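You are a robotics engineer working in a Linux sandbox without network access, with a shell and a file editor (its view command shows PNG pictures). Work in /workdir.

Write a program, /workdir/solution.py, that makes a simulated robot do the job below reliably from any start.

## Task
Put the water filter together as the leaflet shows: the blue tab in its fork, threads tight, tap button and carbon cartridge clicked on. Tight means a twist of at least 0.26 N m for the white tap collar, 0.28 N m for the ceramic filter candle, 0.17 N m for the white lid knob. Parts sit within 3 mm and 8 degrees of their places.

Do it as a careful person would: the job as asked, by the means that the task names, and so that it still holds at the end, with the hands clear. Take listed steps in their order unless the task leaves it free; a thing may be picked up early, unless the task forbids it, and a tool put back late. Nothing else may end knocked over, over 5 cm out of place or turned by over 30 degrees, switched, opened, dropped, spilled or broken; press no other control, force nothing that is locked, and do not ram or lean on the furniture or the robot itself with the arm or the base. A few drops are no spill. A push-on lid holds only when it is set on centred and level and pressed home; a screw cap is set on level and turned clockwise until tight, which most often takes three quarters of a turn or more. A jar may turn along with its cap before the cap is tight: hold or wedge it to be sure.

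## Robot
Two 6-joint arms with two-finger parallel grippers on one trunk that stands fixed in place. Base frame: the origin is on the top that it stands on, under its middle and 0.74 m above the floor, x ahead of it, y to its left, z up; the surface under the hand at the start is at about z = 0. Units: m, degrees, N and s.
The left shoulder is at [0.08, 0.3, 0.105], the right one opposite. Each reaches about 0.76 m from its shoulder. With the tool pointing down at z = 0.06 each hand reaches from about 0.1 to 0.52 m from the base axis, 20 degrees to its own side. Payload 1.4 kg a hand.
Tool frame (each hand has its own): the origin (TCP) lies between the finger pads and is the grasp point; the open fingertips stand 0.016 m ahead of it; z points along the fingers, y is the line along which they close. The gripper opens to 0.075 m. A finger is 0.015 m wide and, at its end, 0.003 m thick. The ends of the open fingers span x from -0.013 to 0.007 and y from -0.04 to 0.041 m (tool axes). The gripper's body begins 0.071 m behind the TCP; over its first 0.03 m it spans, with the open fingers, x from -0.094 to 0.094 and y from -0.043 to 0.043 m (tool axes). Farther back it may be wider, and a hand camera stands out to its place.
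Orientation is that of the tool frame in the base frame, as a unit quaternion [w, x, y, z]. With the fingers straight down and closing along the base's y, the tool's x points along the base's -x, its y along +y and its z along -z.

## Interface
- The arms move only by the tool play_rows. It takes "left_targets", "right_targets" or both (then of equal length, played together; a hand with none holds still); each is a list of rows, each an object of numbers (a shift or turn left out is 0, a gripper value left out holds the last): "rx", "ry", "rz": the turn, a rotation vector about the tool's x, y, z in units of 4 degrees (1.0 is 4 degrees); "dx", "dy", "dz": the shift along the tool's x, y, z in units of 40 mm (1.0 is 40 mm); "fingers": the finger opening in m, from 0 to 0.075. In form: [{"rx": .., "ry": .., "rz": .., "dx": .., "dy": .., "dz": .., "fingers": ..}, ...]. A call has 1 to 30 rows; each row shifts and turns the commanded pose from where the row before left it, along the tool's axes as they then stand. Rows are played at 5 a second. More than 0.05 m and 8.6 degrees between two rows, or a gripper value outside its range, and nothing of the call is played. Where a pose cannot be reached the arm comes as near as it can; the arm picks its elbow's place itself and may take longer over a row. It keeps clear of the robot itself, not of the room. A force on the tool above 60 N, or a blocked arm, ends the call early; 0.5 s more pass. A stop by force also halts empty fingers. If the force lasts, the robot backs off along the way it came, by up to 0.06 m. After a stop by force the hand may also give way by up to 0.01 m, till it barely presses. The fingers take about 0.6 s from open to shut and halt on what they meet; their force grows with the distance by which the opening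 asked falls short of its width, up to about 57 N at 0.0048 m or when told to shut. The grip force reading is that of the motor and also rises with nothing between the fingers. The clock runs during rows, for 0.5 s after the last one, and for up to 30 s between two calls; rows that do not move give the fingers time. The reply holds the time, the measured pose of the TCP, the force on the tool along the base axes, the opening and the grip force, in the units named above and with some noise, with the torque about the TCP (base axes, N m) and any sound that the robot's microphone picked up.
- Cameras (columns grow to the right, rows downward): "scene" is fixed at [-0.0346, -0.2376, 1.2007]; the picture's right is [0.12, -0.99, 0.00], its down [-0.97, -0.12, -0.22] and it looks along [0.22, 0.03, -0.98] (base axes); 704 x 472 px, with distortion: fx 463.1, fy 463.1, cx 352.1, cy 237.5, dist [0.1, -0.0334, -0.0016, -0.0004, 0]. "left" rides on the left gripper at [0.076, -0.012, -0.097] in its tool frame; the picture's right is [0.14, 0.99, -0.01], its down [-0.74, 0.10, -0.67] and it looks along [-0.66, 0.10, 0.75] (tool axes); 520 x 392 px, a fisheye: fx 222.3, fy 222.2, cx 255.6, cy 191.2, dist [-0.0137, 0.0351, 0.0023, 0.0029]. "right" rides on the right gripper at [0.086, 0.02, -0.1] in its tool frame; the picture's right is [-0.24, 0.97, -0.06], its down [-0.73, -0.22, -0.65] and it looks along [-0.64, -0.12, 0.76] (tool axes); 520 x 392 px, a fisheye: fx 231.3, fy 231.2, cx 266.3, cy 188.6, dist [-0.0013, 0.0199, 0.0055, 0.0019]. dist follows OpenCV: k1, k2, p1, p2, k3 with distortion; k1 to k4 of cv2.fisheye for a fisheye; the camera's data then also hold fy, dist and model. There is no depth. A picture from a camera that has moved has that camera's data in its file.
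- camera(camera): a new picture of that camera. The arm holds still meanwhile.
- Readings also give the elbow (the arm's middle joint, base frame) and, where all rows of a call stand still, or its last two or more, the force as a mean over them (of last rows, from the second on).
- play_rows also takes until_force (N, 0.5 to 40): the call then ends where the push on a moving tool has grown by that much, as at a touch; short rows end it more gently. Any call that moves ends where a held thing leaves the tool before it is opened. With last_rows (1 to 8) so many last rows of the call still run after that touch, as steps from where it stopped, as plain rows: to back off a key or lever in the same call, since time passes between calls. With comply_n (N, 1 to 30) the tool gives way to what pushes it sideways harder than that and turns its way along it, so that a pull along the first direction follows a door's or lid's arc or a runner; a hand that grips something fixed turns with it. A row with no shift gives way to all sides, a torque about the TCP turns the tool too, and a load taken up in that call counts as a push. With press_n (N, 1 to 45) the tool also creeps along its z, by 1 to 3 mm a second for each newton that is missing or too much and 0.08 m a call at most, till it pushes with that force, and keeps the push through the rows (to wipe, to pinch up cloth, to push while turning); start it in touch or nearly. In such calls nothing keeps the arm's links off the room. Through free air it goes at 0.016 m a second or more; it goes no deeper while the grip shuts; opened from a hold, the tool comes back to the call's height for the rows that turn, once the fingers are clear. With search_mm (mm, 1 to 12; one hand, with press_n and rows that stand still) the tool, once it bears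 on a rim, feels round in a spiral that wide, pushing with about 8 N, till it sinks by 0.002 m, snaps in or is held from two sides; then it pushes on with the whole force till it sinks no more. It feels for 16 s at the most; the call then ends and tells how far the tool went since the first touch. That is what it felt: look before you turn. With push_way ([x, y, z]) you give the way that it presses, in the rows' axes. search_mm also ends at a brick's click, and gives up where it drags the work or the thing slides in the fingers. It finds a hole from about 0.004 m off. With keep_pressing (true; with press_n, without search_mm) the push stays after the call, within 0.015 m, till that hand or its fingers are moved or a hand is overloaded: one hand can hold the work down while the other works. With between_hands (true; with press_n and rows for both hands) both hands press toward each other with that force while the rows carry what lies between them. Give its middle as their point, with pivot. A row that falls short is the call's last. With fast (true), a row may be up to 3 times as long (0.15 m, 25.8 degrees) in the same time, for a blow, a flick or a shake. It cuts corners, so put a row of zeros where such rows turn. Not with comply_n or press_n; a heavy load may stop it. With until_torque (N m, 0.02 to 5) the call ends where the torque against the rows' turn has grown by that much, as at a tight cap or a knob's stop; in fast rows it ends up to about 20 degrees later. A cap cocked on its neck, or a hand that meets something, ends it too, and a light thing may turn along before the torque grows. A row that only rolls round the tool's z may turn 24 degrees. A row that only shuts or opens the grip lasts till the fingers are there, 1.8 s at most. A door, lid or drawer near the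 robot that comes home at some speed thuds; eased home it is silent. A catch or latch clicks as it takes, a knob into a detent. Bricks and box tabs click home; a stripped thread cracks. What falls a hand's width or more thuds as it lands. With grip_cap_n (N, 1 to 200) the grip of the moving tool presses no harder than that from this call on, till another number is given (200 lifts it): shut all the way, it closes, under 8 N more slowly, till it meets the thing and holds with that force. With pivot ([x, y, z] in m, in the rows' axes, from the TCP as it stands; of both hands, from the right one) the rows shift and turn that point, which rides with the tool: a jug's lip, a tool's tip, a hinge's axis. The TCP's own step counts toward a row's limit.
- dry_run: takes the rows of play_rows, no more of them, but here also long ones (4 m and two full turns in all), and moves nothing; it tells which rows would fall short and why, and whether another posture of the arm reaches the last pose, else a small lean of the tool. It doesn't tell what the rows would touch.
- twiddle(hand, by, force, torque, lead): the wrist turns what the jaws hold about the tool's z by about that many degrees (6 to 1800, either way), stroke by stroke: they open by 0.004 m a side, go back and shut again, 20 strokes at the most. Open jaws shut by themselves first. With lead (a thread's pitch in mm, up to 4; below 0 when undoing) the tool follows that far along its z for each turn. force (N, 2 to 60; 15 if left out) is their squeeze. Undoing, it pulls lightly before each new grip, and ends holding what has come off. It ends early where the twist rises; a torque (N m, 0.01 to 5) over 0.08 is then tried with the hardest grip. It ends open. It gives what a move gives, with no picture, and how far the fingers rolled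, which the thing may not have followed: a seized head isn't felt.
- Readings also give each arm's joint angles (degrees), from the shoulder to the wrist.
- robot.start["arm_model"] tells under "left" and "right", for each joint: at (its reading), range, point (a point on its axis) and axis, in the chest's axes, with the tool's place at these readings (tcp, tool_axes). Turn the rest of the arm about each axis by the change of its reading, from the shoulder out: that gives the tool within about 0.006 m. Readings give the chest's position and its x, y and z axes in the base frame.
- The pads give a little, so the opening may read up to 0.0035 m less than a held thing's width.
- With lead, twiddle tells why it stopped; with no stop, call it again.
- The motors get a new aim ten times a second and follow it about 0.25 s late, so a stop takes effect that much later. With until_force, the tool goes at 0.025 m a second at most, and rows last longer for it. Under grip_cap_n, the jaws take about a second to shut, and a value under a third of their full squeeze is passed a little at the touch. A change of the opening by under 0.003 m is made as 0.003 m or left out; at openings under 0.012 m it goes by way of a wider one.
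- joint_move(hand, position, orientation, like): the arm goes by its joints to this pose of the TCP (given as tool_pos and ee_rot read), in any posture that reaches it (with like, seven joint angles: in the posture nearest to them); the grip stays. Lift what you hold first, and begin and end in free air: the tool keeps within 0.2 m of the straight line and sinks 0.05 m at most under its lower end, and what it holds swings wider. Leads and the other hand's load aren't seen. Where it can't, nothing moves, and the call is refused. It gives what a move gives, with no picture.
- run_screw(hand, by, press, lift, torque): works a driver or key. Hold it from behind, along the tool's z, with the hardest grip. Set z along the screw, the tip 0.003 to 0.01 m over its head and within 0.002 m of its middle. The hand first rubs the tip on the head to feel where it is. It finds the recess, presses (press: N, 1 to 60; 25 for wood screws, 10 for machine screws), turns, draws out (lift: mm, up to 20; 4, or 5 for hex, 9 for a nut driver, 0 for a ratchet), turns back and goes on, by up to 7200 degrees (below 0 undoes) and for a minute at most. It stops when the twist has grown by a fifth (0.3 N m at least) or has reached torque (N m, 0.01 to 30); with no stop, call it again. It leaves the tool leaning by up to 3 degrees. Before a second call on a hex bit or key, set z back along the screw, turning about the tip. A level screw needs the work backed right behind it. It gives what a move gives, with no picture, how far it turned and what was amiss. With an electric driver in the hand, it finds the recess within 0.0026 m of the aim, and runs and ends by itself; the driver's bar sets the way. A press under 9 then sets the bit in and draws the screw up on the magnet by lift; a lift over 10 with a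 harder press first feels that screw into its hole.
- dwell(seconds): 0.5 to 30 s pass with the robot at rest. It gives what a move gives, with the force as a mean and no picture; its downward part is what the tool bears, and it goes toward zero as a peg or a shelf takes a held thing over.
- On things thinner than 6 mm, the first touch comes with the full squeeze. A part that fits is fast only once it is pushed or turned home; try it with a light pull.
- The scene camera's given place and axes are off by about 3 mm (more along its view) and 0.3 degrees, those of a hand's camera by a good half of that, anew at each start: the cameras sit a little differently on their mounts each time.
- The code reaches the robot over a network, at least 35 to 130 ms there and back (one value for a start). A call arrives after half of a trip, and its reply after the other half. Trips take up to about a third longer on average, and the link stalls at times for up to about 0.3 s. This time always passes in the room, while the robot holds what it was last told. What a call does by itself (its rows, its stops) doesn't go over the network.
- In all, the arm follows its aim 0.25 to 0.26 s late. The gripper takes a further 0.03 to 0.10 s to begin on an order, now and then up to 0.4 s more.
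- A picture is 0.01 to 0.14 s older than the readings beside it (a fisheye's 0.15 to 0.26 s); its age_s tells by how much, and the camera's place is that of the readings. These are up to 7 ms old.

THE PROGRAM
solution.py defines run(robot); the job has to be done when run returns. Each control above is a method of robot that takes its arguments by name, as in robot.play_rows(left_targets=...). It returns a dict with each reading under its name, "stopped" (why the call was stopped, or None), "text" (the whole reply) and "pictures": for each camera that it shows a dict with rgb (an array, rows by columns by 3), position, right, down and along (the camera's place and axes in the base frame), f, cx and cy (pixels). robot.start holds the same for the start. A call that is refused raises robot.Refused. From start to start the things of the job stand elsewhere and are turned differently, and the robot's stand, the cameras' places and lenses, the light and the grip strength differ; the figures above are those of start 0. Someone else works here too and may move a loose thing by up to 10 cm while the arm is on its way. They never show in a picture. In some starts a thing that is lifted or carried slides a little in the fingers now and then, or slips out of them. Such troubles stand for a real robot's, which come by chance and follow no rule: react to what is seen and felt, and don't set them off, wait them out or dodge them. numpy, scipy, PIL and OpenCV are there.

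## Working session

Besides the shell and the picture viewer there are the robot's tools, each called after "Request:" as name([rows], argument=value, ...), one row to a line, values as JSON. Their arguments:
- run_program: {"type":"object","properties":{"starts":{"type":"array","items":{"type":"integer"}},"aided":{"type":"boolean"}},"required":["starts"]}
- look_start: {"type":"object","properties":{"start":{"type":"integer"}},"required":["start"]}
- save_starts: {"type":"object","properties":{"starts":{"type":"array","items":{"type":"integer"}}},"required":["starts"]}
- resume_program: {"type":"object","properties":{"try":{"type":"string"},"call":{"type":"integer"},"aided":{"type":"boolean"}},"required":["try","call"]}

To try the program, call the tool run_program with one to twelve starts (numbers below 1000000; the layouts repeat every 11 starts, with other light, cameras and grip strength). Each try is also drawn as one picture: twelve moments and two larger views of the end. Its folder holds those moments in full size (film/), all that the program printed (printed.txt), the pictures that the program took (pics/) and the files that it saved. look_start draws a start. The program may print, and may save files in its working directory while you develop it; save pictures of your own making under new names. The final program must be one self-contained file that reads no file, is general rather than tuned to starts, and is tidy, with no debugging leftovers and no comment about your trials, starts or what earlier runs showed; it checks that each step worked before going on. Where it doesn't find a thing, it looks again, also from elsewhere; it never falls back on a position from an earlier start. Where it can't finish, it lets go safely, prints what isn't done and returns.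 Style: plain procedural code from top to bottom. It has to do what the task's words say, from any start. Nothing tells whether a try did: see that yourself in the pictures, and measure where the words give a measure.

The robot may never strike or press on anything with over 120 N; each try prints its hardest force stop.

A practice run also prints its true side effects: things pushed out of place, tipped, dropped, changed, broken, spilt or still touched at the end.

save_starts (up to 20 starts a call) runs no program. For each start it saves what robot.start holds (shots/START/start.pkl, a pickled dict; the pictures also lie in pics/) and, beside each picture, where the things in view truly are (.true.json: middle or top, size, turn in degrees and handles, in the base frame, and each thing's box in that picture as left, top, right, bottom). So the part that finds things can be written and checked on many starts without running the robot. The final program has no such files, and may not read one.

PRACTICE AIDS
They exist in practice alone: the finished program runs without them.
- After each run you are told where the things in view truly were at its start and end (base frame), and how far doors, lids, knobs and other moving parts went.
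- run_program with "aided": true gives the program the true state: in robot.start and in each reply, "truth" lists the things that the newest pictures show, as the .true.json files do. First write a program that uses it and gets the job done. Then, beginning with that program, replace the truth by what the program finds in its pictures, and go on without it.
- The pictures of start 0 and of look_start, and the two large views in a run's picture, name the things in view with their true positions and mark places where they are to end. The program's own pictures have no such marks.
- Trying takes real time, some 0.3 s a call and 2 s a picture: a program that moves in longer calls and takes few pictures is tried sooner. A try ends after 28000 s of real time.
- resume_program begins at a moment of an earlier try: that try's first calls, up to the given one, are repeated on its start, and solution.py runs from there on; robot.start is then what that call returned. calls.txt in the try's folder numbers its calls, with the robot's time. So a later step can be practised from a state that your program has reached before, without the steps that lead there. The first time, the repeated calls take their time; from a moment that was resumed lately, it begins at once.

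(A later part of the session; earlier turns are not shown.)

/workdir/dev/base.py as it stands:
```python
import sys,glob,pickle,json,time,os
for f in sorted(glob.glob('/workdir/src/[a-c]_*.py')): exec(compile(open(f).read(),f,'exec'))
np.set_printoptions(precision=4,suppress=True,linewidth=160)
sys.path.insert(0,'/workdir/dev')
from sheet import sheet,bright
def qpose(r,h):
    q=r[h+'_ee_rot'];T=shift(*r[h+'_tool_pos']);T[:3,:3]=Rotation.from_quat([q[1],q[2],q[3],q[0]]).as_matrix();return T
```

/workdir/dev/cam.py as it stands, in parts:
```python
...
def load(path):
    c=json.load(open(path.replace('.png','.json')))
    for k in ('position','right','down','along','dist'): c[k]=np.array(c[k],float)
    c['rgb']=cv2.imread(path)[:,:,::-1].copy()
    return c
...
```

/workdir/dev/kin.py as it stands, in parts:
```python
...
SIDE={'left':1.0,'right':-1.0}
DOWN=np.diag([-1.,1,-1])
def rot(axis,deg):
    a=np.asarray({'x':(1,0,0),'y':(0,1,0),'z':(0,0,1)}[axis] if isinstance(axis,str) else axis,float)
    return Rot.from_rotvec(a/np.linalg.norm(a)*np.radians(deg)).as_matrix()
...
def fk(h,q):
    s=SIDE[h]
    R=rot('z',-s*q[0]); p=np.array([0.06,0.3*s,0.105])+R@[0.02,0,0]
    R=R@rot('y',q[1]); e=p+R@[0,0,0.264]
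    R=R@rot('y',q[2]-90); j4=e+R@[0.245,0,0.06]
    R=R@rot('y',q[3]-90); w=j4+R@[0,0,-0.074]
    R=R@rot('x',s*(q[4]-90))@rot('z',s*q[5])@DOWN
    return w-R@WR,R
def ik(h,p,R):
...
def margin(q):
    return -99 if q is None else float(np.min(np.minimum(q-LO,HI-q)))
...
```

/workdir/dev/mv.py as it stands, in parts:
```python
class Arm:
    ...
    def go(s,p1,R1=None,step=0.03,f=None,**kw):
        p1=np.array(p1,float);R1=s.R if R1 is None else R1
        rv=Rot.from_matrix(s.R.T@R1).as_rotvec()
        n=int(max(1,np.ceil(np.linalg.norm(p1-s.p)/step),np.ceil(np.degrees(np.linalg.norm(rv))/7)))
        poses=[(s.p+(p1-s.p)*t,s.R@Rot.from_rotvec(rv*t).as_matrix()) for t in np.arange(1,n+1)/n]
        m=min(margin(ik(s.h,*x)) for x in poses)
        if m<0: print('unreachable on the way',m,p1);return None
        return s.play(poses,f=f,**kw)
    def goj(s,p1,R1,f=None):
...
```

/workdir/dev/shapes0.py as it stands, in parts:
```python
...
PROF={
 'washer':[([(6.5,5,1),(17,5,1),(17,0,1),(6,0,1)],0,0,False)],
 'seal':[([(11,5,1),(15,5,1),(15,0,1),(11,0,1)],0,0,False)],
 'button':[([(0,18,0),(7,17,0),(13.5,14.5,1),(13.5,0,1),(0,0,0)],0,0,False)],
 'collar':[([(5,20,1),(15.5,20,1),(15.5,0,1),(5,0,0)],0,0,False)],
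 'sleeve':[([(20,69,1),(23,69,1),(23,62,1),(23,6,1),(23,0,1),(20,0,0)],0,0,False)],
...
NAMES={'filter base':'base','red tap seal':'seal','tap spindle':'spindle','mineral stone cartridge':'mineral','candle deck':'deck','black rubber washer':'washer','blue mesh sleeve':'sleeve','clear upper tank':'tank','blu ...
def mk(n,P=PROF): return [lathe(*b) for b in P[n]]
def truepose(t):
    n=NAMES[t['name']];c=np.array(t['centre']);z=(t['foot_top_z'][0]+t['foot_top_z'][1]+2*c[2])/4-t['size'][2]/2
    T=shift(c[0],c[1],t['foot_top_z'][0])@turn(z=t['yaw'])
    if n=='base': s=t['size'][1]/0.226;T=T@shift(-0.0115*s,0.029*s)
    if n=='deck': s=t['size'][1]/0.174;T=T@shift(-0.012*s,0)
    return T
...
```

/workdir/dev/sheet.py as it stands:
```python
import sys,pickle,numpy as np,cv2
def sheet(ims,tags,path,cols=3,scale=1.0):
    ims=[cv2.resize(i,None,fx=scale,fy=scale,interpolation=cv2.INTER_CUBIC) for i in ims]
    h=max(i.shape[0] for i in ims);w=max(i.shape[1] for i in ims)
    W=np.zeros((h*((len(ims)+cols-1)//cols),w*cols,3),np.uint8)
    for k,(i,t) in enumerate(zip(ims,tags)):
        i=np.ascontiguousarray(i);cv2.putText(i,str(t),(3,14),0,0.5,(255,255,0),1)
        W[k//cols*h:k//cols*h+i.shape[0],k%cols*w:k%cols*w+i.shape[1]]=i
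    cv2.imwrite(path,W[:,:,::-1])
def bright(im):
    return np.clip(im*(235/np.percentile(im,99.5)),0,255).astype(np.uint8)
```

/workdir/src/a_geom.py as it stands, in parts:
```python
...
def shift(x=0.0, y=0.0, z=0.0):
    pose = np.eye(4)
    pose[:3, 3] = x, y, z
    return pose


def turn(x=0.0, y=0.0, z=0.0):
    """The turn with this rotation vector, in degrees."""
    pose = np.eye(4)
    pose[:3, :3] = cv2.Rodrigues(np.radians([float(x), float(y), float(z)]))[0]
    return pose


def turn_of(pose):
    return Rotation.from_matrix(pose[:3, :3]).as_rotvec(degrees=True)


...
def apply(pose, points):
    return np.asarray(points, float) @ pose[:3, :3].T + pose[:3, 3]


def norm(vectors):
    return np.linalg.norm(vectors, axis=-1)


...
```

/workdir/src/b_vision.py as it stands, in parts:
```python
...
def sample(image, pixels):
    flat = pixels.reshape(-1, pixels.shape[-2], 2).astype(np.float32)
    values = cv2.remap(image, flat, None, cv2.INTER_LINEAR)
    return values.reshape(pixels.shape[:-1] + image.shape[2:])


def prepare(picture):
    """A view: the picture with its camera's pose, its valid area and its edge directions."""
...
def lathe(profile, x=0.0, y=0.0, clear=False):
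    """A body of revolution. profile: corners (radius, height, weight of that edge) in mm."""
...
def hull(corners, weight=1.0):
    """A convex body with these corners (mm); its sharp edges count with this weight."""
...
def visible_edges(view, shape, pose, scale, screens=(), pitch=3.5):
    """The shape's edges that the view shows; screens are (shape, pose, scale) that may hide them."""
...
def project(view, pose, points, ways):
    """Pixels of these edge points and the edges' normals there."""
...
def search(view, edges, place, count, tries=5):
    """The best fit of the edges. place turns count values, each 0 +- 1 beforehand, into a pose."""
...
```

```bash
cd /workdir; cat > src/c_shapes.py <<'E'


# ---------------------------------------------------------------- the gripper's and the parts' shapes (mm)

FINGER_RIDGE = np.array([(-45.5, 1.7, -31.2), (-4.9, -0.5, 13.2), (6.5, 0.0, 15.4), (7.0, 2.2, 14.8),
                         (7.0, 7.15, -12.4), (7.0, 21.2, -46.0)])


def gripper_shape(opening):
    tip = [(-7, 0.3, 16.5), (8, 0.3, 16.5), (-7, 3, 16.5), (8, 3, 16.5),
           (-31, 0.3, -12), (8, 0.3, -12), (-31, 8.5, -12), (8, 8.5, -12)]
    root = tip[4:] + [(-58, 0.5, -38), (-95, 1, -50), (-95, 25, -50), (8, 25, -50),
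                      (-95, 1, -72), (8, 1, -72), (-95, 25, -72), (8, 25, -72)]
    fingers = [hull([(x, side * (y + opening / MM / 2), z) for x, y, z in corners], 0)
               for side in (1, -1) for corners in (tip, root)]
    return fingers + [box((-96, 13), (-52, 52), (-97, -62), 0), box((-76, -12), (-33, 33), (-200, -97), 0)]


def mount_of(view, tool, opening):
    """The camera's pose in the tool's axes, corrected by where the fingers show in its picture."""
    points, ways = [], []
    for side in (1, -1):
        ridge = (FINGER_RIDGE + (0, opening / MM / 2, 0)) * (1, side, 1) * MM
        for a, b in zip(ridge, ridge[1:]):
            count = int(norm(b - a) / 0.003 + 0.6)
            points += [a + (b - a) * (k + 0.5) / count for k in range(count)]
            ways += [(b - a) / norm(b - a)] * count
    edges = np.array(points), np.array(ways), np.ones(len(points))
    values, _, score = search(view, edges, lambda v: tool @ shift(*(v * 1.5 * MM)), 3)
    return inv(tool @ shift(*(values * 1.5 * MM * (score > 0.5)))) @ view["pose"], score
E
cat > dev/bundle.py <<'E'
exec(open('/workdir/dev/base.py').read());exec(open('/workdir/dev/shapes0.py').read())
from scipy.spatial.transform import Rotation
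def tool_from_cam(pic,given): 
    return prepare(pic)['pose']@inv(given)
def scene_edges(v,objs,shapes,grip,T,maxd=0.45):
    out=[]
    for k,(n,P,s) in enumerate(objs):
        d=norm(P[:3,3]-v['pose'][:3,3])
        if d>maxd or apply(inv(v['pose']),P[:3,3])[2]<0.02: continue
        scr=[(grip,T,1.0)]+[(shapes[m],Q,s) for j,(m,Q,s) in enumerate(objs) if j!=k and norm(Q[:3,3]-v['pose'][:3,3])<d+0.05 and m in('base','deck','sleeve','lid','mineral','spindle')]
        p,w,g=visible_edges(v,shapes[n],P,s,scr)
        out.append((k,p,w,g))
    return out
def cam_fit(v,T,objs,shapes,grip,sig=(5,3.0),maxd=0.45):
    E=scene_edges(v,objs,shapes,grip,T,maxd)
    if not E: return None
    p=np.concatenate([apply(objs[k][1],p) for k,p,w,g in E]);w=np.concatenate([w@objs[k][1][:3,:3].T for k,p,w,g in E]);g=np.concatenate([e[3] for e in E])
    err=lambda x: shift(*(x[:3]*sig[0]*MM))@turn(*(x[3:]*sig[1]))
    x,C,sc=search(v,(p,w,g),lambda x:T@inv(err(x))@inv(T),6,8)
    return err(x),C,sc,len(p)
E
cat > /tmp/t.py <<'E'
exec(open('/workdir/dev/bundle.py').read())
L=pickle.load(open('runs/006_start1/log.pkl','rb'));st=pickle.load(open('shots/1/start.pkl','rb'))
given={};mount={}
for h in('left','right'):
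    v=prepare(st['pictures'][h]);T=qpose(st,h);given[h]=inv(T)@v['pose'];mount[h],sc=mount_of(v,T,.075);print(sc)
shapes={n:mk(n) for n in PROF};grip=gripper_shape(.075)
things={}
for r in L[:22]:
    for t in r['truth']: things[(t['name'],tuple(t['centre']))]=t
objs=[(NAMES[t['name']],truepose(t),1.0) for t in things.values() if NAMES[t['name']] in PROF]
print([o[0] for o in objs])
out=[];ims=[]
for i,r in enumerate(L):
    h,pic=list(r['pictures'].items())[0];v=prepare(pic);T=v['pose']@inv(given[h]);v['pose']=T@mount[h];T0=T
    t0=time.time()
    for sig in((5,3),(2,.7)):
        e,C,sc,n=cam_fit(v,T,objs,shapes,grip,sig);T=T@e;v['pose']=T@mount[h]
    e=inv(T0)@T
    print(i,h,r['tag'],'tool',(e[:3,3]*1e3).round(1),turn_of(e).round(1),'base',((T-T0)[:3,3]*1e3).round(1),round(sc,2),n,round(time.time()-t0,1))
    out.append((h,pic,T0,T,mount[h],sc))
pickle.dump((out,objs),open('/tmp/sv.pkl','wb'))
E
python3 /tmp/t.py
```

```text
0.9240173071481452
0.95728008105665
['base', 'seal', 'spindle', 'mineral', 'deck', 'washer', 'sleeve', 'washer', 'sleeve', 'washer', 'sleeve', 'tank', 'lid', 'collar', 'button', 'carbon']
0 left carbon_0 tool [-1.   1.4  0.3] [ 0.9 -1.1 -0. ] base [ 0.7  1.6 -0.3] 0.53 893 0.3
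1 left carbon_25 tool [-3.6  2.7  0.5] [ 0.4 -2.3  0.6] base [2.7 3.5 1.1] 0.55 976 0.3
2 left carbon_35 tool [-1.1 -0.2 -5.2] [-0.2 -1.8  0.1] base [-1.9 -0.7  4.9] 0.6 1061 0.3
3 left button_0 tool [-1.2 -0.9 -0.2] [-0.8 -1.1  0.2] base [ 1.  -1.1  0.2] 0.61 594 0.1
4 left button_25 tool [-0.6 -1.1 -2.4] [-1.  -1.9  0.3] base [-0.7 -1.   2.4] 0.51 1346 0.4
5 left button_35 tool [-1.   0.8 -3.9] [-0.5 -1.9  0.6] base [-1.3  1.   3.8] 0.45 1390 0.3
6 left mineral_0 tool [-1.6 -3.5  2.5] [-2.  -1.2  0.3] base [-1.1 -3.7 -2.5] 0.57 1207 0.3
7 left mineral_25 tool [ 1.2 -2.1  0.1] [-1.7 -1.3  0.6] base [-2.1 -0.9 -0.6] 0.42 1502 0.4
8 left mineral_35 tool [-1.   0.5 -0.9] [-0.5  0.9  0.5] base [0.6 0.2 1.3] 0.36 1534 0.4
9 left knob_0 tool [-2.4 -3.3  3.9] [-1.8 -0.8  0.2] base [-2.3 -3.5 -4. ] 0.51 971 0.3
10 left knob_25 tool [ 1.3 -3.2  2.2] [-1.6 -0.1  0.5] base [-3.1 -0.9 -2.5] 0.45 967 0.4
11 left knob_35 tool [-1.  -0.4  0.2] [-0.2  0.   0.2] base [-0.  -1.   0.4] 0.34 1076 0.4
12 left spindle_0 tool [-3.2 -4.2  3.9] [-1.9 -0.8  0.2] base [-2.8 -4.4 -3.9] 0.56 869 0.2
13 left spindle_25 tool [-1.7  0.7  4.7] [-1.7 -0.6  0.9] base [ 1.8 -3.1 -3.5] 0.34 962 0.3
14 left spindle_35 tool [-1.4 -0.9  9.4] [-3.  -0.8 -0. ] base [ 1.3 -6.4 -7. ] 0.38 1022 0.3
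15 left washer_0 tool [-3.2 -2.8  4.3] [-2.2 -0.6  0.3] base [-1.5 -4.3 -4. ] 0.65 415 0.1
16 left washer_25 tool [-3.  -2.8  4.1] [-2.3 -0.6  0.3] base [-1.6 -4.  -3.8] 0.66 423 0.1
17 left washer_35 tool [-3.  -2.9  4.1] [-2.3 -0.5  0.3] base [-1.6 -4.1 -3.8] 0.67 422 0.1
18 left deck_0 tool [-0.5  0.7 -1.3] [-0.2 -2.2  0.2] base [0.4 0.7 1.3] 0.63 1646 0.6
19 left deck_25 tool [-1.  -1.5 -4.2] [-0.9 -1.4 -0.4] base [-0.7 -1.5  4.2] 0.74 856 0.3
20 left deck_35 tool [-1.9 -0.3 -4.8] [-1.7 -1.3 -1.4] base [-1.2 -0.3  5. ] 0.66 844 0.3
21 right seal_0 tool [ 1.8  8.4 -0.4] [-1.2  3.1 -0.7] base [3.1 8.  0.3] 0.89 646 0.1
22 right seal_25 tool [5.  5.8 6.8] [-1.9  1.6 -1. ] base [ 1.7  5.8 -8.3] 0.86 455 0.1
23 right seal_35 tool [7.5 8.3 4.7] [ 0.1  5.  -0.6] base [ 1.6  8.9 -8.1] 0.88 492 0.1
24 right sleeve_0 tool [ 4.7 10.  -1.4] [-2.6  2.5 -0.1] base [ 3.6 10.4  1.3] 0.75 893 0.3
25 right sleeve_25 tool [ 7.4 10.5  2.4] [-1.1  3.3 -0.4] base [ 3.3 11.5 -5.3] 0.82 561 0.1
26 right sleeve_35 tool [8.8 9.8 3.4] [-1.   3.4 -0.3] base [ 3.1 10.8 -7.7] 0.82 672 0.1
27 right washer_0 tool [ 1.   7.6 -1.1] [-0.9  2.9 -0.7] base [2.4 7.3 1.1] 0.89 998 0.2
28 right washer_25 tool [3.  3.8 3.7] [-0.7  1.1 -1.3] base [ 0.6  3.9 -4.7] 0.62 782 0.4
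29 right washer_35 tool [4.9 4.9 7.4] [-1.4 -0.1 -1. ] base [ 2.4  4.3 -8.9] 0.58 850 0.4
30 right candle_0 tool [ 0.2 -0.7 -0.5] [-0.7  2.6 -0.9] base [-0.1 -0.7  0.5] 0.66 905 0.3
31 right candle_25 tool [2.5 0.5 4. ] [-0.3  3.2 -0.6] base [-0.7  0.4 -4.7] 0.69 1115 0.4
32 right candle_35 tool [ 4.7 -0.   6.5] [-0.2  3.  -0.6] base [-0.1 -0.  -8. ] 0.69 1272 0.2
33 right lid_0 tool [-0.3  1.2 -0.8] [-0.7  2.8 -0.7] base [0.4 1.2 0.8] 0.78 1384 0.2
34 right lid_25 tool [ 4.9 -0.7  3.5] [-0.6  2.7  0. ] base [-3.  -0.4 -5.2] 0.79 600 0.1
35 right lid_35 tool [ 6.6 -0.2  4. ] [-0.6  2.7 -0.3] base [-3.1  0.1 -7.1] 0.78 549 0.2
36 right tap_0 tool [ 2.3 -6.9  1.8] [ 0.3  3.7 -0.3] base [ 3.5 -6.3 -1.8] 0.59 842 0.2
37 right tap_25 tool [ 2.1 -6.3  4.2] [ 0.1  4.1 -0.4] base [ 4.5 -4.4 -4.7] 0.48 1127 0.2
38 right tap_35 tool [ 5.2 -6.5  6.3] [ 0.4  4.  -1.1] base [ 4.3 -4.9 -8.1] 0.55 1391 0.3
39 right base_25 tool [ 2.7 -4.2  4.9] [ 0.9  4.1 -0.4] base [ 2.1 -3.6 -5.6] 0.58 1440 0.3
40 right base_35 tool [ 4.9 -4.7  1.9] [ 1.2  4.3 -2.1] base [ 0.3 -5.5 -4.3] 0.54 1468 0.4
41 right fork_0 tool [-1.9 -0.8 -0.8] [ 0.1  3.4 -0.4] base [ 2.  -0.1  0.8] 0.61 1021 0.2
42 right fork_25 tool [ 3.9 -1.7  3.7] [ 0.1  3.  -0.3] base [-1.2 -2.3 -5. ] 0.63 1205 0.2
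43 right fork_35 tool [ 3.  -2.2  5. ] [-0.1  4.1 -0.7] base [ 1.2 -1.9 -5.8] 0.59 1505 0.3
```

```bash
cd /workdir; cat > dev/par.py <<'E'
PAR=dict(
 washer=dict(R=17,r=6,h=5,c=6.8),
 seal=dict(R=15,r=11,h=5),
 button=dict(R=13.5,h=14.5,H=18,m=17),
 collar=dict(R=15.5,r=5,h=20),
 sleeve=dict(R=23,r=20,h=69,b1=62,b0=4),
 carbon=dict(R=27.3,h=29,t=25,e=26.5,b=6),
 mineral=dict(R=27.3,H=40,rb=12,rt=10.5,hb=38.5,h=29,b1=25,b0=5),
 spindle=dict(H=61,rt=3.3,r=5,hc=59,f1=37,f0=34,R=9.5,r0=5.5),
 lid=dict(H=47,rt=2.6,r=3.8,hc=45.8,hb=34,rb=12.5,h0=20,R=87,e1=12,e0=8),
 deck=dict(H=45,rp=8,h=20,r1=80,r2=79,h2=19,e1=14,e0=9,R=87,sr=47,s0=5,sh=32,st=4,sc=31,tx=111,ty=11,t1=14,t0=10),
 tank=dict(R=84,r=81,h=116),
 base=dict(R=84,r=81,f=45,s0=28,s1=32,sh=50,H=120,d=126.5,tb=5.5,tn=10.5,th=88,ts=68,tR=15.5,t0=30,fx0=84,fx1=107,fy=17,fi=12,fz0=100,fz1=116,fz2=129,px=90),
 knob=dict(R=17,rt=13,H=30,e1=27,e0=17,r=12),
 candle=dict(R=19,b=16,s=72,rs=13,hs=79,rc=12.5,H=93,ri=5.5),
)
STUDS=(60,180,300)
def build(n,p):
    g=type('o',(),p)
    if n=='washer': return [lathe([(g.c,g.h,.5),(g.R,g.h,1),(g.R,0,1),(g.r,0,1),(g.r,g.h-.8,0)])]
    if n=='seal': return [lathe([(g.r,g.h,1),(g.R,g.h,1),(g.R,0,1),(g.r,0,1)])]
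    if n=='button': return [lathe([(0,g.H,0),(7,g.m,0),(g.R,g.h,1),(g.R,0,1),(0,0,0)])]
    if n=='collar': return [lathe([(g.r,g.h,1),(g.R,g.h,1),(g.R,0,1),(g.r,0,0)])]
    if n=='sleeve': return [lathe([(g.r,g.h,1),(g.R,g.h,1),(g.R,g.b1,1),(g.R,g.b0,1),(g.R,0,1),(g.r,0,0)])]
    if n=='carbon': return [lathe([(0,g.h,0),(g.t,g.h,.5),(g.R,g.e,0),(g.R,g.b,1),(g.R,0,1),(0,0,0)])]
    if n=='mineral': return [lathe([(0,g.H,0),(g.rt,g.H,.5),(g.rb,g.hb,.5),(g.rb,g.h,.5),(g.R,g.h,1),(g.R,g.b1,1),(g.R,g.b0,1),(g.R,0,1),(0,0,0)])]
    if n=='spindle': return [lathe([(0,g.H,0),(g.rt,g.H,1),(g.r,g.hc,1),(g.r,g.f1,1),(g.R,g.f1,1),(g.R,g.f0,1),(g.r0,g.f0,0),(g.r0,0,1),(0,0,0)])]
    if n=='lid': return [lathe([(0,g.H,0),(g.rt,g.H,1),(g.r,g.hc,0),(g.r,g.hb,1),(g.rb,g.hb,1),(g.rb,g.h0,1),(g.R,g.e1,1),(g.R,g.e0,1),(80,g.e0,0),(80,0,0),(0,0,0)])]
    if n=='deck': return [lathe([(0,g.H,0),(g.rp,g.H,1),(g.rp,g.h,1),(g.r2,g.h,1),(g.r1,g.h2,0),(g.r1,g.e1,.5),(g.R,g.e1,1),(g.R,g.e0,1),(80,g.e0,0),(80,0,0),(0,0,0)]),box((84,g.tx),(-g.ty,g.ty),(g.t0,g.t1))]+[lathe([(0,g.sh,0),(g.st,g.sh,1),(g.s0,g.sc,0),(g.s0,g.h,1),(0,g.h,0)],g.sr*np.cos(np.radians(a)),g.sr*np.sin(np.radians(a))) for a in STUDS]
    if n=='tank': return [lathe([(g.r,g.h,1),(g.R,g.h,1),(g.R,0,1),(g.r,0,0)],clear=True)]
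    if n=='base': return [lathe([(0,g.f,0),(g.s0,g.f,1),(g.s0,g.sh,1),(g.s1,g.sh,1),(g.s1,g.f,1),(g.R,g.f,1),(g.R,0,1),(0,0,0)]),lathe([(g.r,g.H,1),(g.R,g.H,1),(g.R,g.f,0),(g.r,g.f,0)],clear=True),
        lathe([(g.tb,g.th,1),(g.tn,g.th,1),(g.tn,g.ts,1),(g.tR,g.ts,1),(g.tR,g.t0,1),(g.tb,g.t0,0)],0,-g.d),box((g.fx0,g.fx1),(-g.fy,g.fy),(g.fz0,g.fz1))]+[box((g.px,g.fx1),(s*g.fi,s*g.fy),(g.fz1,g.fz2)) for s in(1,-1)]
    if n=='knob': return [lathe([(0,g.H,0),(g.rt,g.H,.5),(g.R,g.e1,1),(g.R,g.e0,1),(g.r,g.e0,0),(g.r,0,1),(0,0,0)])]
    if n=='candle': return [lathe([(0,g.H,0),(g.rc,g.H,1),(g.rc,g.hs,1),(g.rs,g.hs,0),(g.R,g.s,0),(g.R,g.b,1),(g.R,0,1),(g.ri,0,1),(g.ri,10,0),(0,10,0)])]
E
cat > /tmp/t.py <<'E'
exec(open('/workdir/dev/bundle.py').read());exec(open('/workdir/dev/par.py').read())
out,objs=pickle.load(open('/tmp/sv.pkl','rb'))
shapes={n:build(n,PAR[n]) for n in PAR};grip=gripper_shape(.075)
ims=[];tags=[]
def crop(v,E,k,size=380):
    px=np.concatenate([project(v,objs[j][1],p,w)[0] for j,p,w,g in E if j==k])
    c=(px.max(0)+px.min(0))/2;r=(px.max(0)-px.min(0)).max()/2+8;z=size/2/r
    M=np.array([[-z,0,z*c[0]+size/2],[0,-z,z*c[1]+size/2]])
    im=cv2.warpAffine(np.clip(v['rgb']*190,0,255).astype(np.uint8),M,(size,size),flags=cv2.INTER_CUBIC)
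    for u in px@M[:,:2].T+M[:,2]: cv2.circle(im,tuple(np.round(u*8).astype(int).tolist()),9,(255,0,0),-1,cv2.LINE_AA,3)
    return im
for i,n in [(19,'deck'),(38,'base'),(39,'base'),(43,'base'),(34,'lid'),(10,'spindle')]:
    h,pic,T0,T,m,sc=out[i];v=prepare(pic);v['pose']=T@m
    E=scene_edges(v,objs,shapes,grip,T);k=[j for j,o in enumerate(objs) if o[0]==n][0]
    ims.append(crop(v,E,k,520));tags.append(i)
sheet(ims,tags,'/tmp/m0.png',3)
E
python3 /tmp/t.py
```

```text
(no output)
```

View /tmp/m0.png

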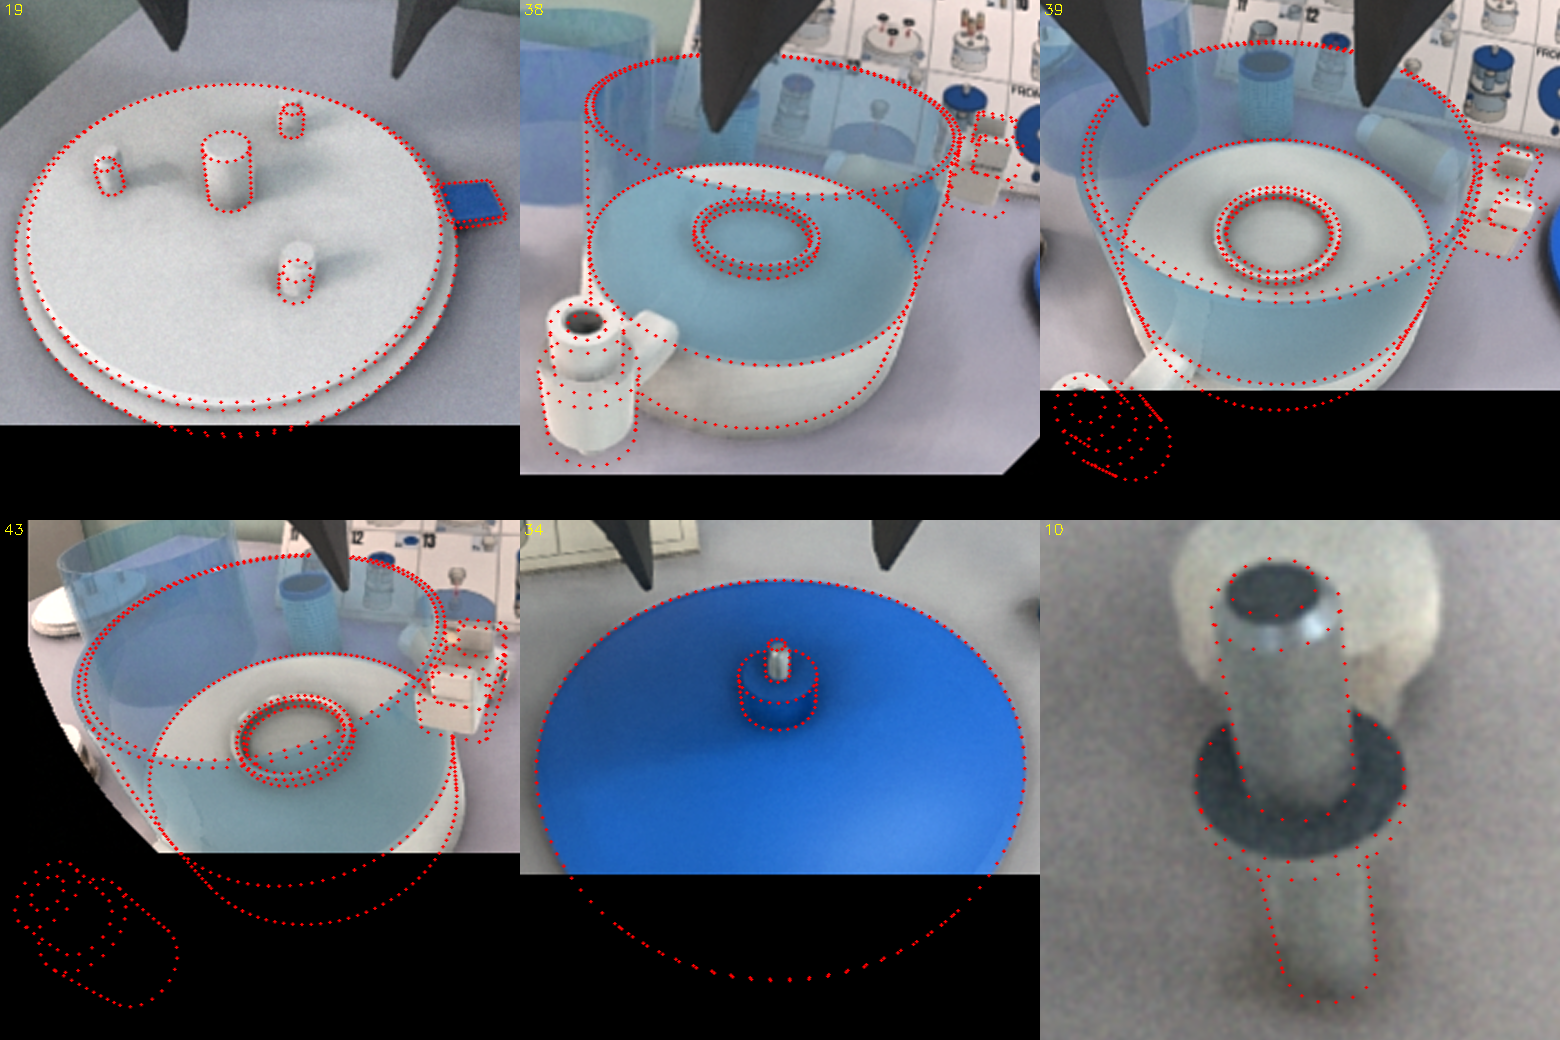

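```bash
cd /workdir; cat dev/kin.py dev/mv.py > solution.py; cat >> solution.py <<'E'
import json,pickle
def run(robot):
    log=[]
    def shot(h,tag):
        d=robot.dwell(seconds=0.5)
        r=robot.camera(camera=h);d['pictures']=r['pictures'];d['truth']=r['truth'];d['tag']=tag;d['cmd']=(A.p,A.R);log.append(d)
    rng=np.random.default_rng(1)
    c=np.array([0.375,-0.074,0])
    for h in ('right','left'):
      A=Arm(robot,h,robot.start);s=SIDE[h]
      A.goj([0.35,0.3*s,0.22],rot('y',-35)@DOWN)
      if h=='right':
        # small moves over the tap
        az=np.degrees(np.arctan2(-0.08-0.3*s,0.27-0.06))
        R=rot('z',20)@rot('y',-15)@DOWN;p=np.array([0.27,-0.075,0.16])
        A.goj(p+[0,0,0.02],R);A.go(p,R);shot(h,'small0')
        for ax in range(3):
            for d in (0.003,0.010,0.007,0.004,0,-0.01,-0.007,0):
                A.go(p+np.eye(3)[ax]*d,R);shot(h,f'small{ax} {d}')
      n=0
      while n<(26 if h=='right' else 22):
        az=rng.uniform(-80,80)+(35 if h=='right' else -45);t=rng.uniform(0,55)
        R=rot('z',az)@rot('y',-t)@DOWN@rot('z',rng.uniform(-20,20))
        p=c+rot('z',az)@[-0.14*(1-t/70)*rng.uniform(0,1)+0.03*t/55,rng.uniform(-.05,.05),rng.uniform(0.165,0.22)]
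        if margin(ik(h,p,R))<3: continue
        q0=ik(h,A.p,A.R);q1=ik(h,p,R)
        if min(fk(h,q0+(q1-q0)*u)[0][2] for u in np.linspace(0,1,10))<0.155: continue
        A.goj(p,R);shot(h,'orbit');n+=1
      A.goj([0.35,0.2*s,0.25],rot('y',-45)@DOWN)
      if h=='left':
        for az,t,b in [(-30,0,-.04),(-20,20,0.01),(-90,20,0.01),(-110,0,-.03),(-50,35,.04)]:
            R=rot('z',az)@rot('y',-t)@DOWN;p=np.array([0.17,0.01,0.10])+rot('z',az)@[b,0,0]
            if A.goj(p,R): shot(h,'knob')
        A.goj([0.3,0.2*s,0.22],rot('y',-35)@DOWN)
        for az,t,b in [(0,0,-.04),(40,20,0.01),(-20,20,0.01),(70,20,-.03),(30,45,.03),(0,45,-.02)]:
            R=rot('z',az)@rot('y',-t)@DOWN;p=np.array([0.494,0.345,0.085])+rot('z',az)@[b,0,0]
            if A.goj(p,R): shot(h,'deck')
      A.goj([0.3,0.45*s,0.25],rot('y',-45)@DOWN)
    pickle.dump((robot.start,log),open('log.pkl','wb'))
E
cat >> dev/bundle.py <<'E'
def crop(v,P,p,w,size=380,margin=8):
    px=project(v,P,p,w)[0];ok=sample(v['valid'],px[None])[0]>0
    if ok.sum()<3: return np.zeros((size,size,3),np.uint8)
    px=px[ok]
    c=(px.max(0)+px.min(0))/2;r=(px.max(0)-px.min(0)).max()/2+margin;z=size/2/r
    M=np.array([[-z,0,z*c[0]+size/2],[0,-z,z*c[1]+size/2]])
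    im=cv2.warpAffine(np.clip(v['rgb']*190,0,255).astype(np.uint8),M,(size,size),flags=cv2.INTER_CUBIC)
    for u in px@M[:,:2].T+M[:,2]: cv2.circle(im,tuple(np.round(u*8).astype(int).tolist()),9,(255,0,0),-1,cv2.LINE_AA,3)
    return im
E
```

```text
(no output)
```

Request:
run_program(starts=[12,23], aided=true)

```text
start 12: the program ran to its end; ended at 262 s after 260 calls; force stops 0; side effects: none; picture: runs/008_start12/film.png
truly, at the start (base frame, m): filter base middle [0.375, -0.085, 0.055], turned -92.0 degrees; red tap seal middle [0.402, -0.522, -0.007], turned -153.0 degrees; tap spindle middle [0.152, 0.049, 0.021], turned 112.0 degrees; mineral stone cartridge middle [0.315, 0.079, 0.011], turned -59.0 degrees; candle deck middle [0.494, 0.333, 0.013], turned -74.0 degrees; black rubber washer middle [0.318, -0.426, -0.007], turned -156.0 degrees; blue mesh sleeve middle [0.539, 0.001, 0.025], turned -160.0 degrees; black rubber washer middle [0.121, 0.121, -0.007], turned 76.0 degrees; blue mesh sleeve middle [0.228, -0.465, 0.025], turned 158.0 degrees; black rubber washer middle [0.189, -0.243, -0.007], turned 2.0 degrees; blue mesh sleeve middle [0.496, -0.498, 0.025], turned 3.0 degrees; clear upper tank middle [0.477, 0.133, 0.049], turned -70.0 degrees; blue filter lid middle [0.481, -0.332, 0.014], turned -141.0 degrees; white tap collar middle [0.118, 0.215, 0.001], turned 51.0 degrees; blue tap button middle [0.26, 0.262, 0.0], turned -105.0 degrees; black carbon cartridge middle [0.263, 0.35, 0.005], turned 139.0 degrees
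truly, at the end (base frame, m): filter base middle [0.299, -0.106, 0.055], turned -90.0 degrees; red tap seal middle [0.402, -0.522, -0.007], turned -153.0 degrees; tap spindle middle [0.152, 0.049, 0.021], turned 112.0 degrees; mineral stone cartridge middle [0.315, 0.079, 0.011], turned -59.0 degrees; candle deck middle [0.494, 0.333, 0.013], turned -74.0 degrees; black rubber washer middle [0.318, -0.426, -0.007], turned -156.0 degrees; blue mesh sleeve middle [0.539, 0.001, 0.025], turned -160.0 degrees; black rubber washer middle [0.121, 0.121, -0.007], turned 76.0 degrees; blue mesh sleeve middle [0.228, -0.465, 0.025], turned 158.0 degrees; black rubber washer middle [0.189, -0.243, -0.007], turned 2.0 degrees; blue mesh sleeve middle [0.496, -0.498, 0.025], turned 3.0 degrees; clear upper tank middle [0.477, 0.133, 0.049], turned -70.0 degrees; blue filter lid middle [0.481, -0.332, 0.014], turned -141.0 degrees; white tap collar middle [0.118, 0.215, 0.001], turned 51.0 degrees; blue tap button middle [0.26, 0.262, 0.0], turned -105.0 degrees; black carbon cartridge middle [0.263, 0.35, 0.005], turned 139.0 degrees

start 23: the program ran to its end; ended at 266 s after 260 calls; force stops 0; side effects: none; picture: runs/008_start23/film.png
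truly, at the start (base frame, m): filter base middle [0.375, -0.085, 0.055], turned -92.0 degrees; red tap seal middle [0.402, -0.522, -0.007], turned -153.0 degrees; tap spindle middle [0.152, 0.049, 0.021], turned 112.0 degrees; mineral stone cartridge middle [0.315, 0.079, 0.011], turned -59.0 degrees; candle deck middle [0.494, 0.333, 0.013], turned -74.0 degrees; black rubber washer middle [0.318, -0.426, -0.007], turned -156.0 degrees; blue mesh sleeve middle [0.539, 0.001, 0.025], turned -160.0 degrees; black rubber washer middle [0.121, 0.121, -0.007], turned 76.0 degrees; blue mesh sleeve middle [0.228, -0.465, 0.025], turned 158.0 degrees; black rubber washer middle [0.189, -0.243, -0.007], turned 2.0 degrees; blue mesh sleeve middle [0.496, -0.498, 0.025], turned 3.0 degrees; clear upper tank middle [0.477, 0.133, 0.049], turned -70.0 degrees; blue filter lid middle [0.481, -0.332, 0.014], turned -141.0 degrees; white tap collar middle [0.118, 0.215, 0.001], turned 51.0 degrees; blue tap button middle [0.26, 0.262, 0.0], turned -105.0 degrees; black carbon cartridge middle [0.263, 0.35, 0.005], turned 139.0 degrees
truly, at the end (base frame, m): filter base middle [0.375, -0.085, 0.055], turned -92.0 degrees; red tap seal middle [0.402, -0.522, -0.007], turned -153.0 degrees; tap spindle middle [0.152, 0.049, 0.021], turned 112.0 degrees; mineral stone cartridge middle [0.315, 0.079, 0.011], turned -59.0 degrees; candle deck middle [0.494, 0.333, 0.013], turned -74.0 degrees; black rubber washer middle [0.318, -0.426, -0.007], turned -156.0 degrees; blue mesh sleeve middle [0.539, 0.001, 0.025], turned -160.0 degrees; black rubber washer middle [0.121, 0.121, -0.007], turned 76.0 degrees; blue mesh sleeve middle [0.228, -0.465, 0.025], turned 158.0 degrees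; black rubber washer middle [0.189, -0.243, -0.007], turned 2.0 degrees; blue mesh sleeve middle [0.496, -0.498, 0.025], turned 3.0 degrees; clear upper tank middle [0.477, 0.133, 0.049], turned -70.0 degrees; blue filter lid middle [0.481, -0.332, 0.014], turned -141.0 degrees; white tap collar middle [0.118, 0.215, 0.001], turned 51.0 degrees; blue tap button middle [0.26, 0.262, 0.0], turned -105.0 degrees; black carbon cartridge middle [0.263, 0.35, 0.005], turned 139.0 degrees
```

```bash
cd /workdir; ls runs; grep -c . runs/*_start12/printed.txt; head -20 runs/*_start12/printed.txt | cut -c1-200
```

```text
002_start1
003_start6
004_start6
005_start6
006_start1
007_start1
008_start12
008_start23
0
```

```bash
cd /workdir; cat > /tmp/t.py <<'E'
exec(open('/workdir/dev/bundle.py').read());exec(open('/workdir/dev/par.py').read())
PAR['base'].update(R=84,Rf=87,fz0=104,fx1=104,d=124,th=90,t0=35);PAR['deck'].update(sh=37,sc=36,e1=12,e0=8)
shapes={n:build(n,PAR[n]) for n in PAR};grip=gripper_shape(.075)
out,objs0=pickle.load(open('/tmp/sv.pkl','rb'))
views=[dict(h=h,pic=pic,T0=T0,T=T,m=m,run=1,tag='a',base=0) for h,pic,T0,T,m,sc in out]
for run in (12,23):
    st,L=pickle.load(open(f'runs/008_start{run}/log.pkl','rb'))
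    mount={}
    for h in('left','right'):
        v=prepare(st['pictures'][h]);mount[h],sc=mount_of(v,qpose(st,h),.075);print(sc,v['noise'])
    for i,r in enumerate(L):
        h,pic=list(r['pictures'].items())[0];v=prepare(pic);T=T0=qpose(r,h);v['pose']=T@mount[h]
        b=[t for t in r['truth'] if t['name']=='filter base'][0];moved=b['centre'][0]<0.37
        if moved and 'first' not in st: st['first']=1;print('moved at',i,r['time_s'],b)
        objs=[('base',truepose(b),1.0)]+objs0[1:]
        for sig in((5,2.5),(2,.7)):
            e,C,sc,n=cam_fit(v,T,objs,shapes,grip,sig);T=T@e;v['pose']=T@mount[h]
        views.append(dict(h=h,pic=pic,T0=T0,T=T,m=mount[h],run=run,tag=r['tag'],base=int(moved),q=r[h+'_joint angles'],cmd=r['cmd'],F=r[h+'_contact_force'],M=r[h+'_wrist_torque']))
        if moved: bm=truepose(b)
pickle.dump((views,objs0,bm),open('/tmp/sv2.pkl','wb'))
ims=[]
for w in views:
    if w['run']==23 and w['tag'] in('knob','deck'): ims.append(bright(w['pic']['rgb'][::-1,::-1]))
sheet(ims[:9],range(99),'/tmp/m0.png',3)
E
python3 /tmp/t.py
```

```text
0.9627369997597318 0.003561723046004772
0.91882588299584 0.007233522832393646
moved at 0 5.3 {'name': 'filter base', 'centre': [0.299, -0.106, 0.055], 'size': [0.191, 0.226, 0.129], 'yaw': -90.0, 'tilt': 0, 'foot_top_z': [-0.009, 0.12]}
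0.9619993263841968 0.0030878467950969934
0.9541166230084863 0.004128814674913883
```

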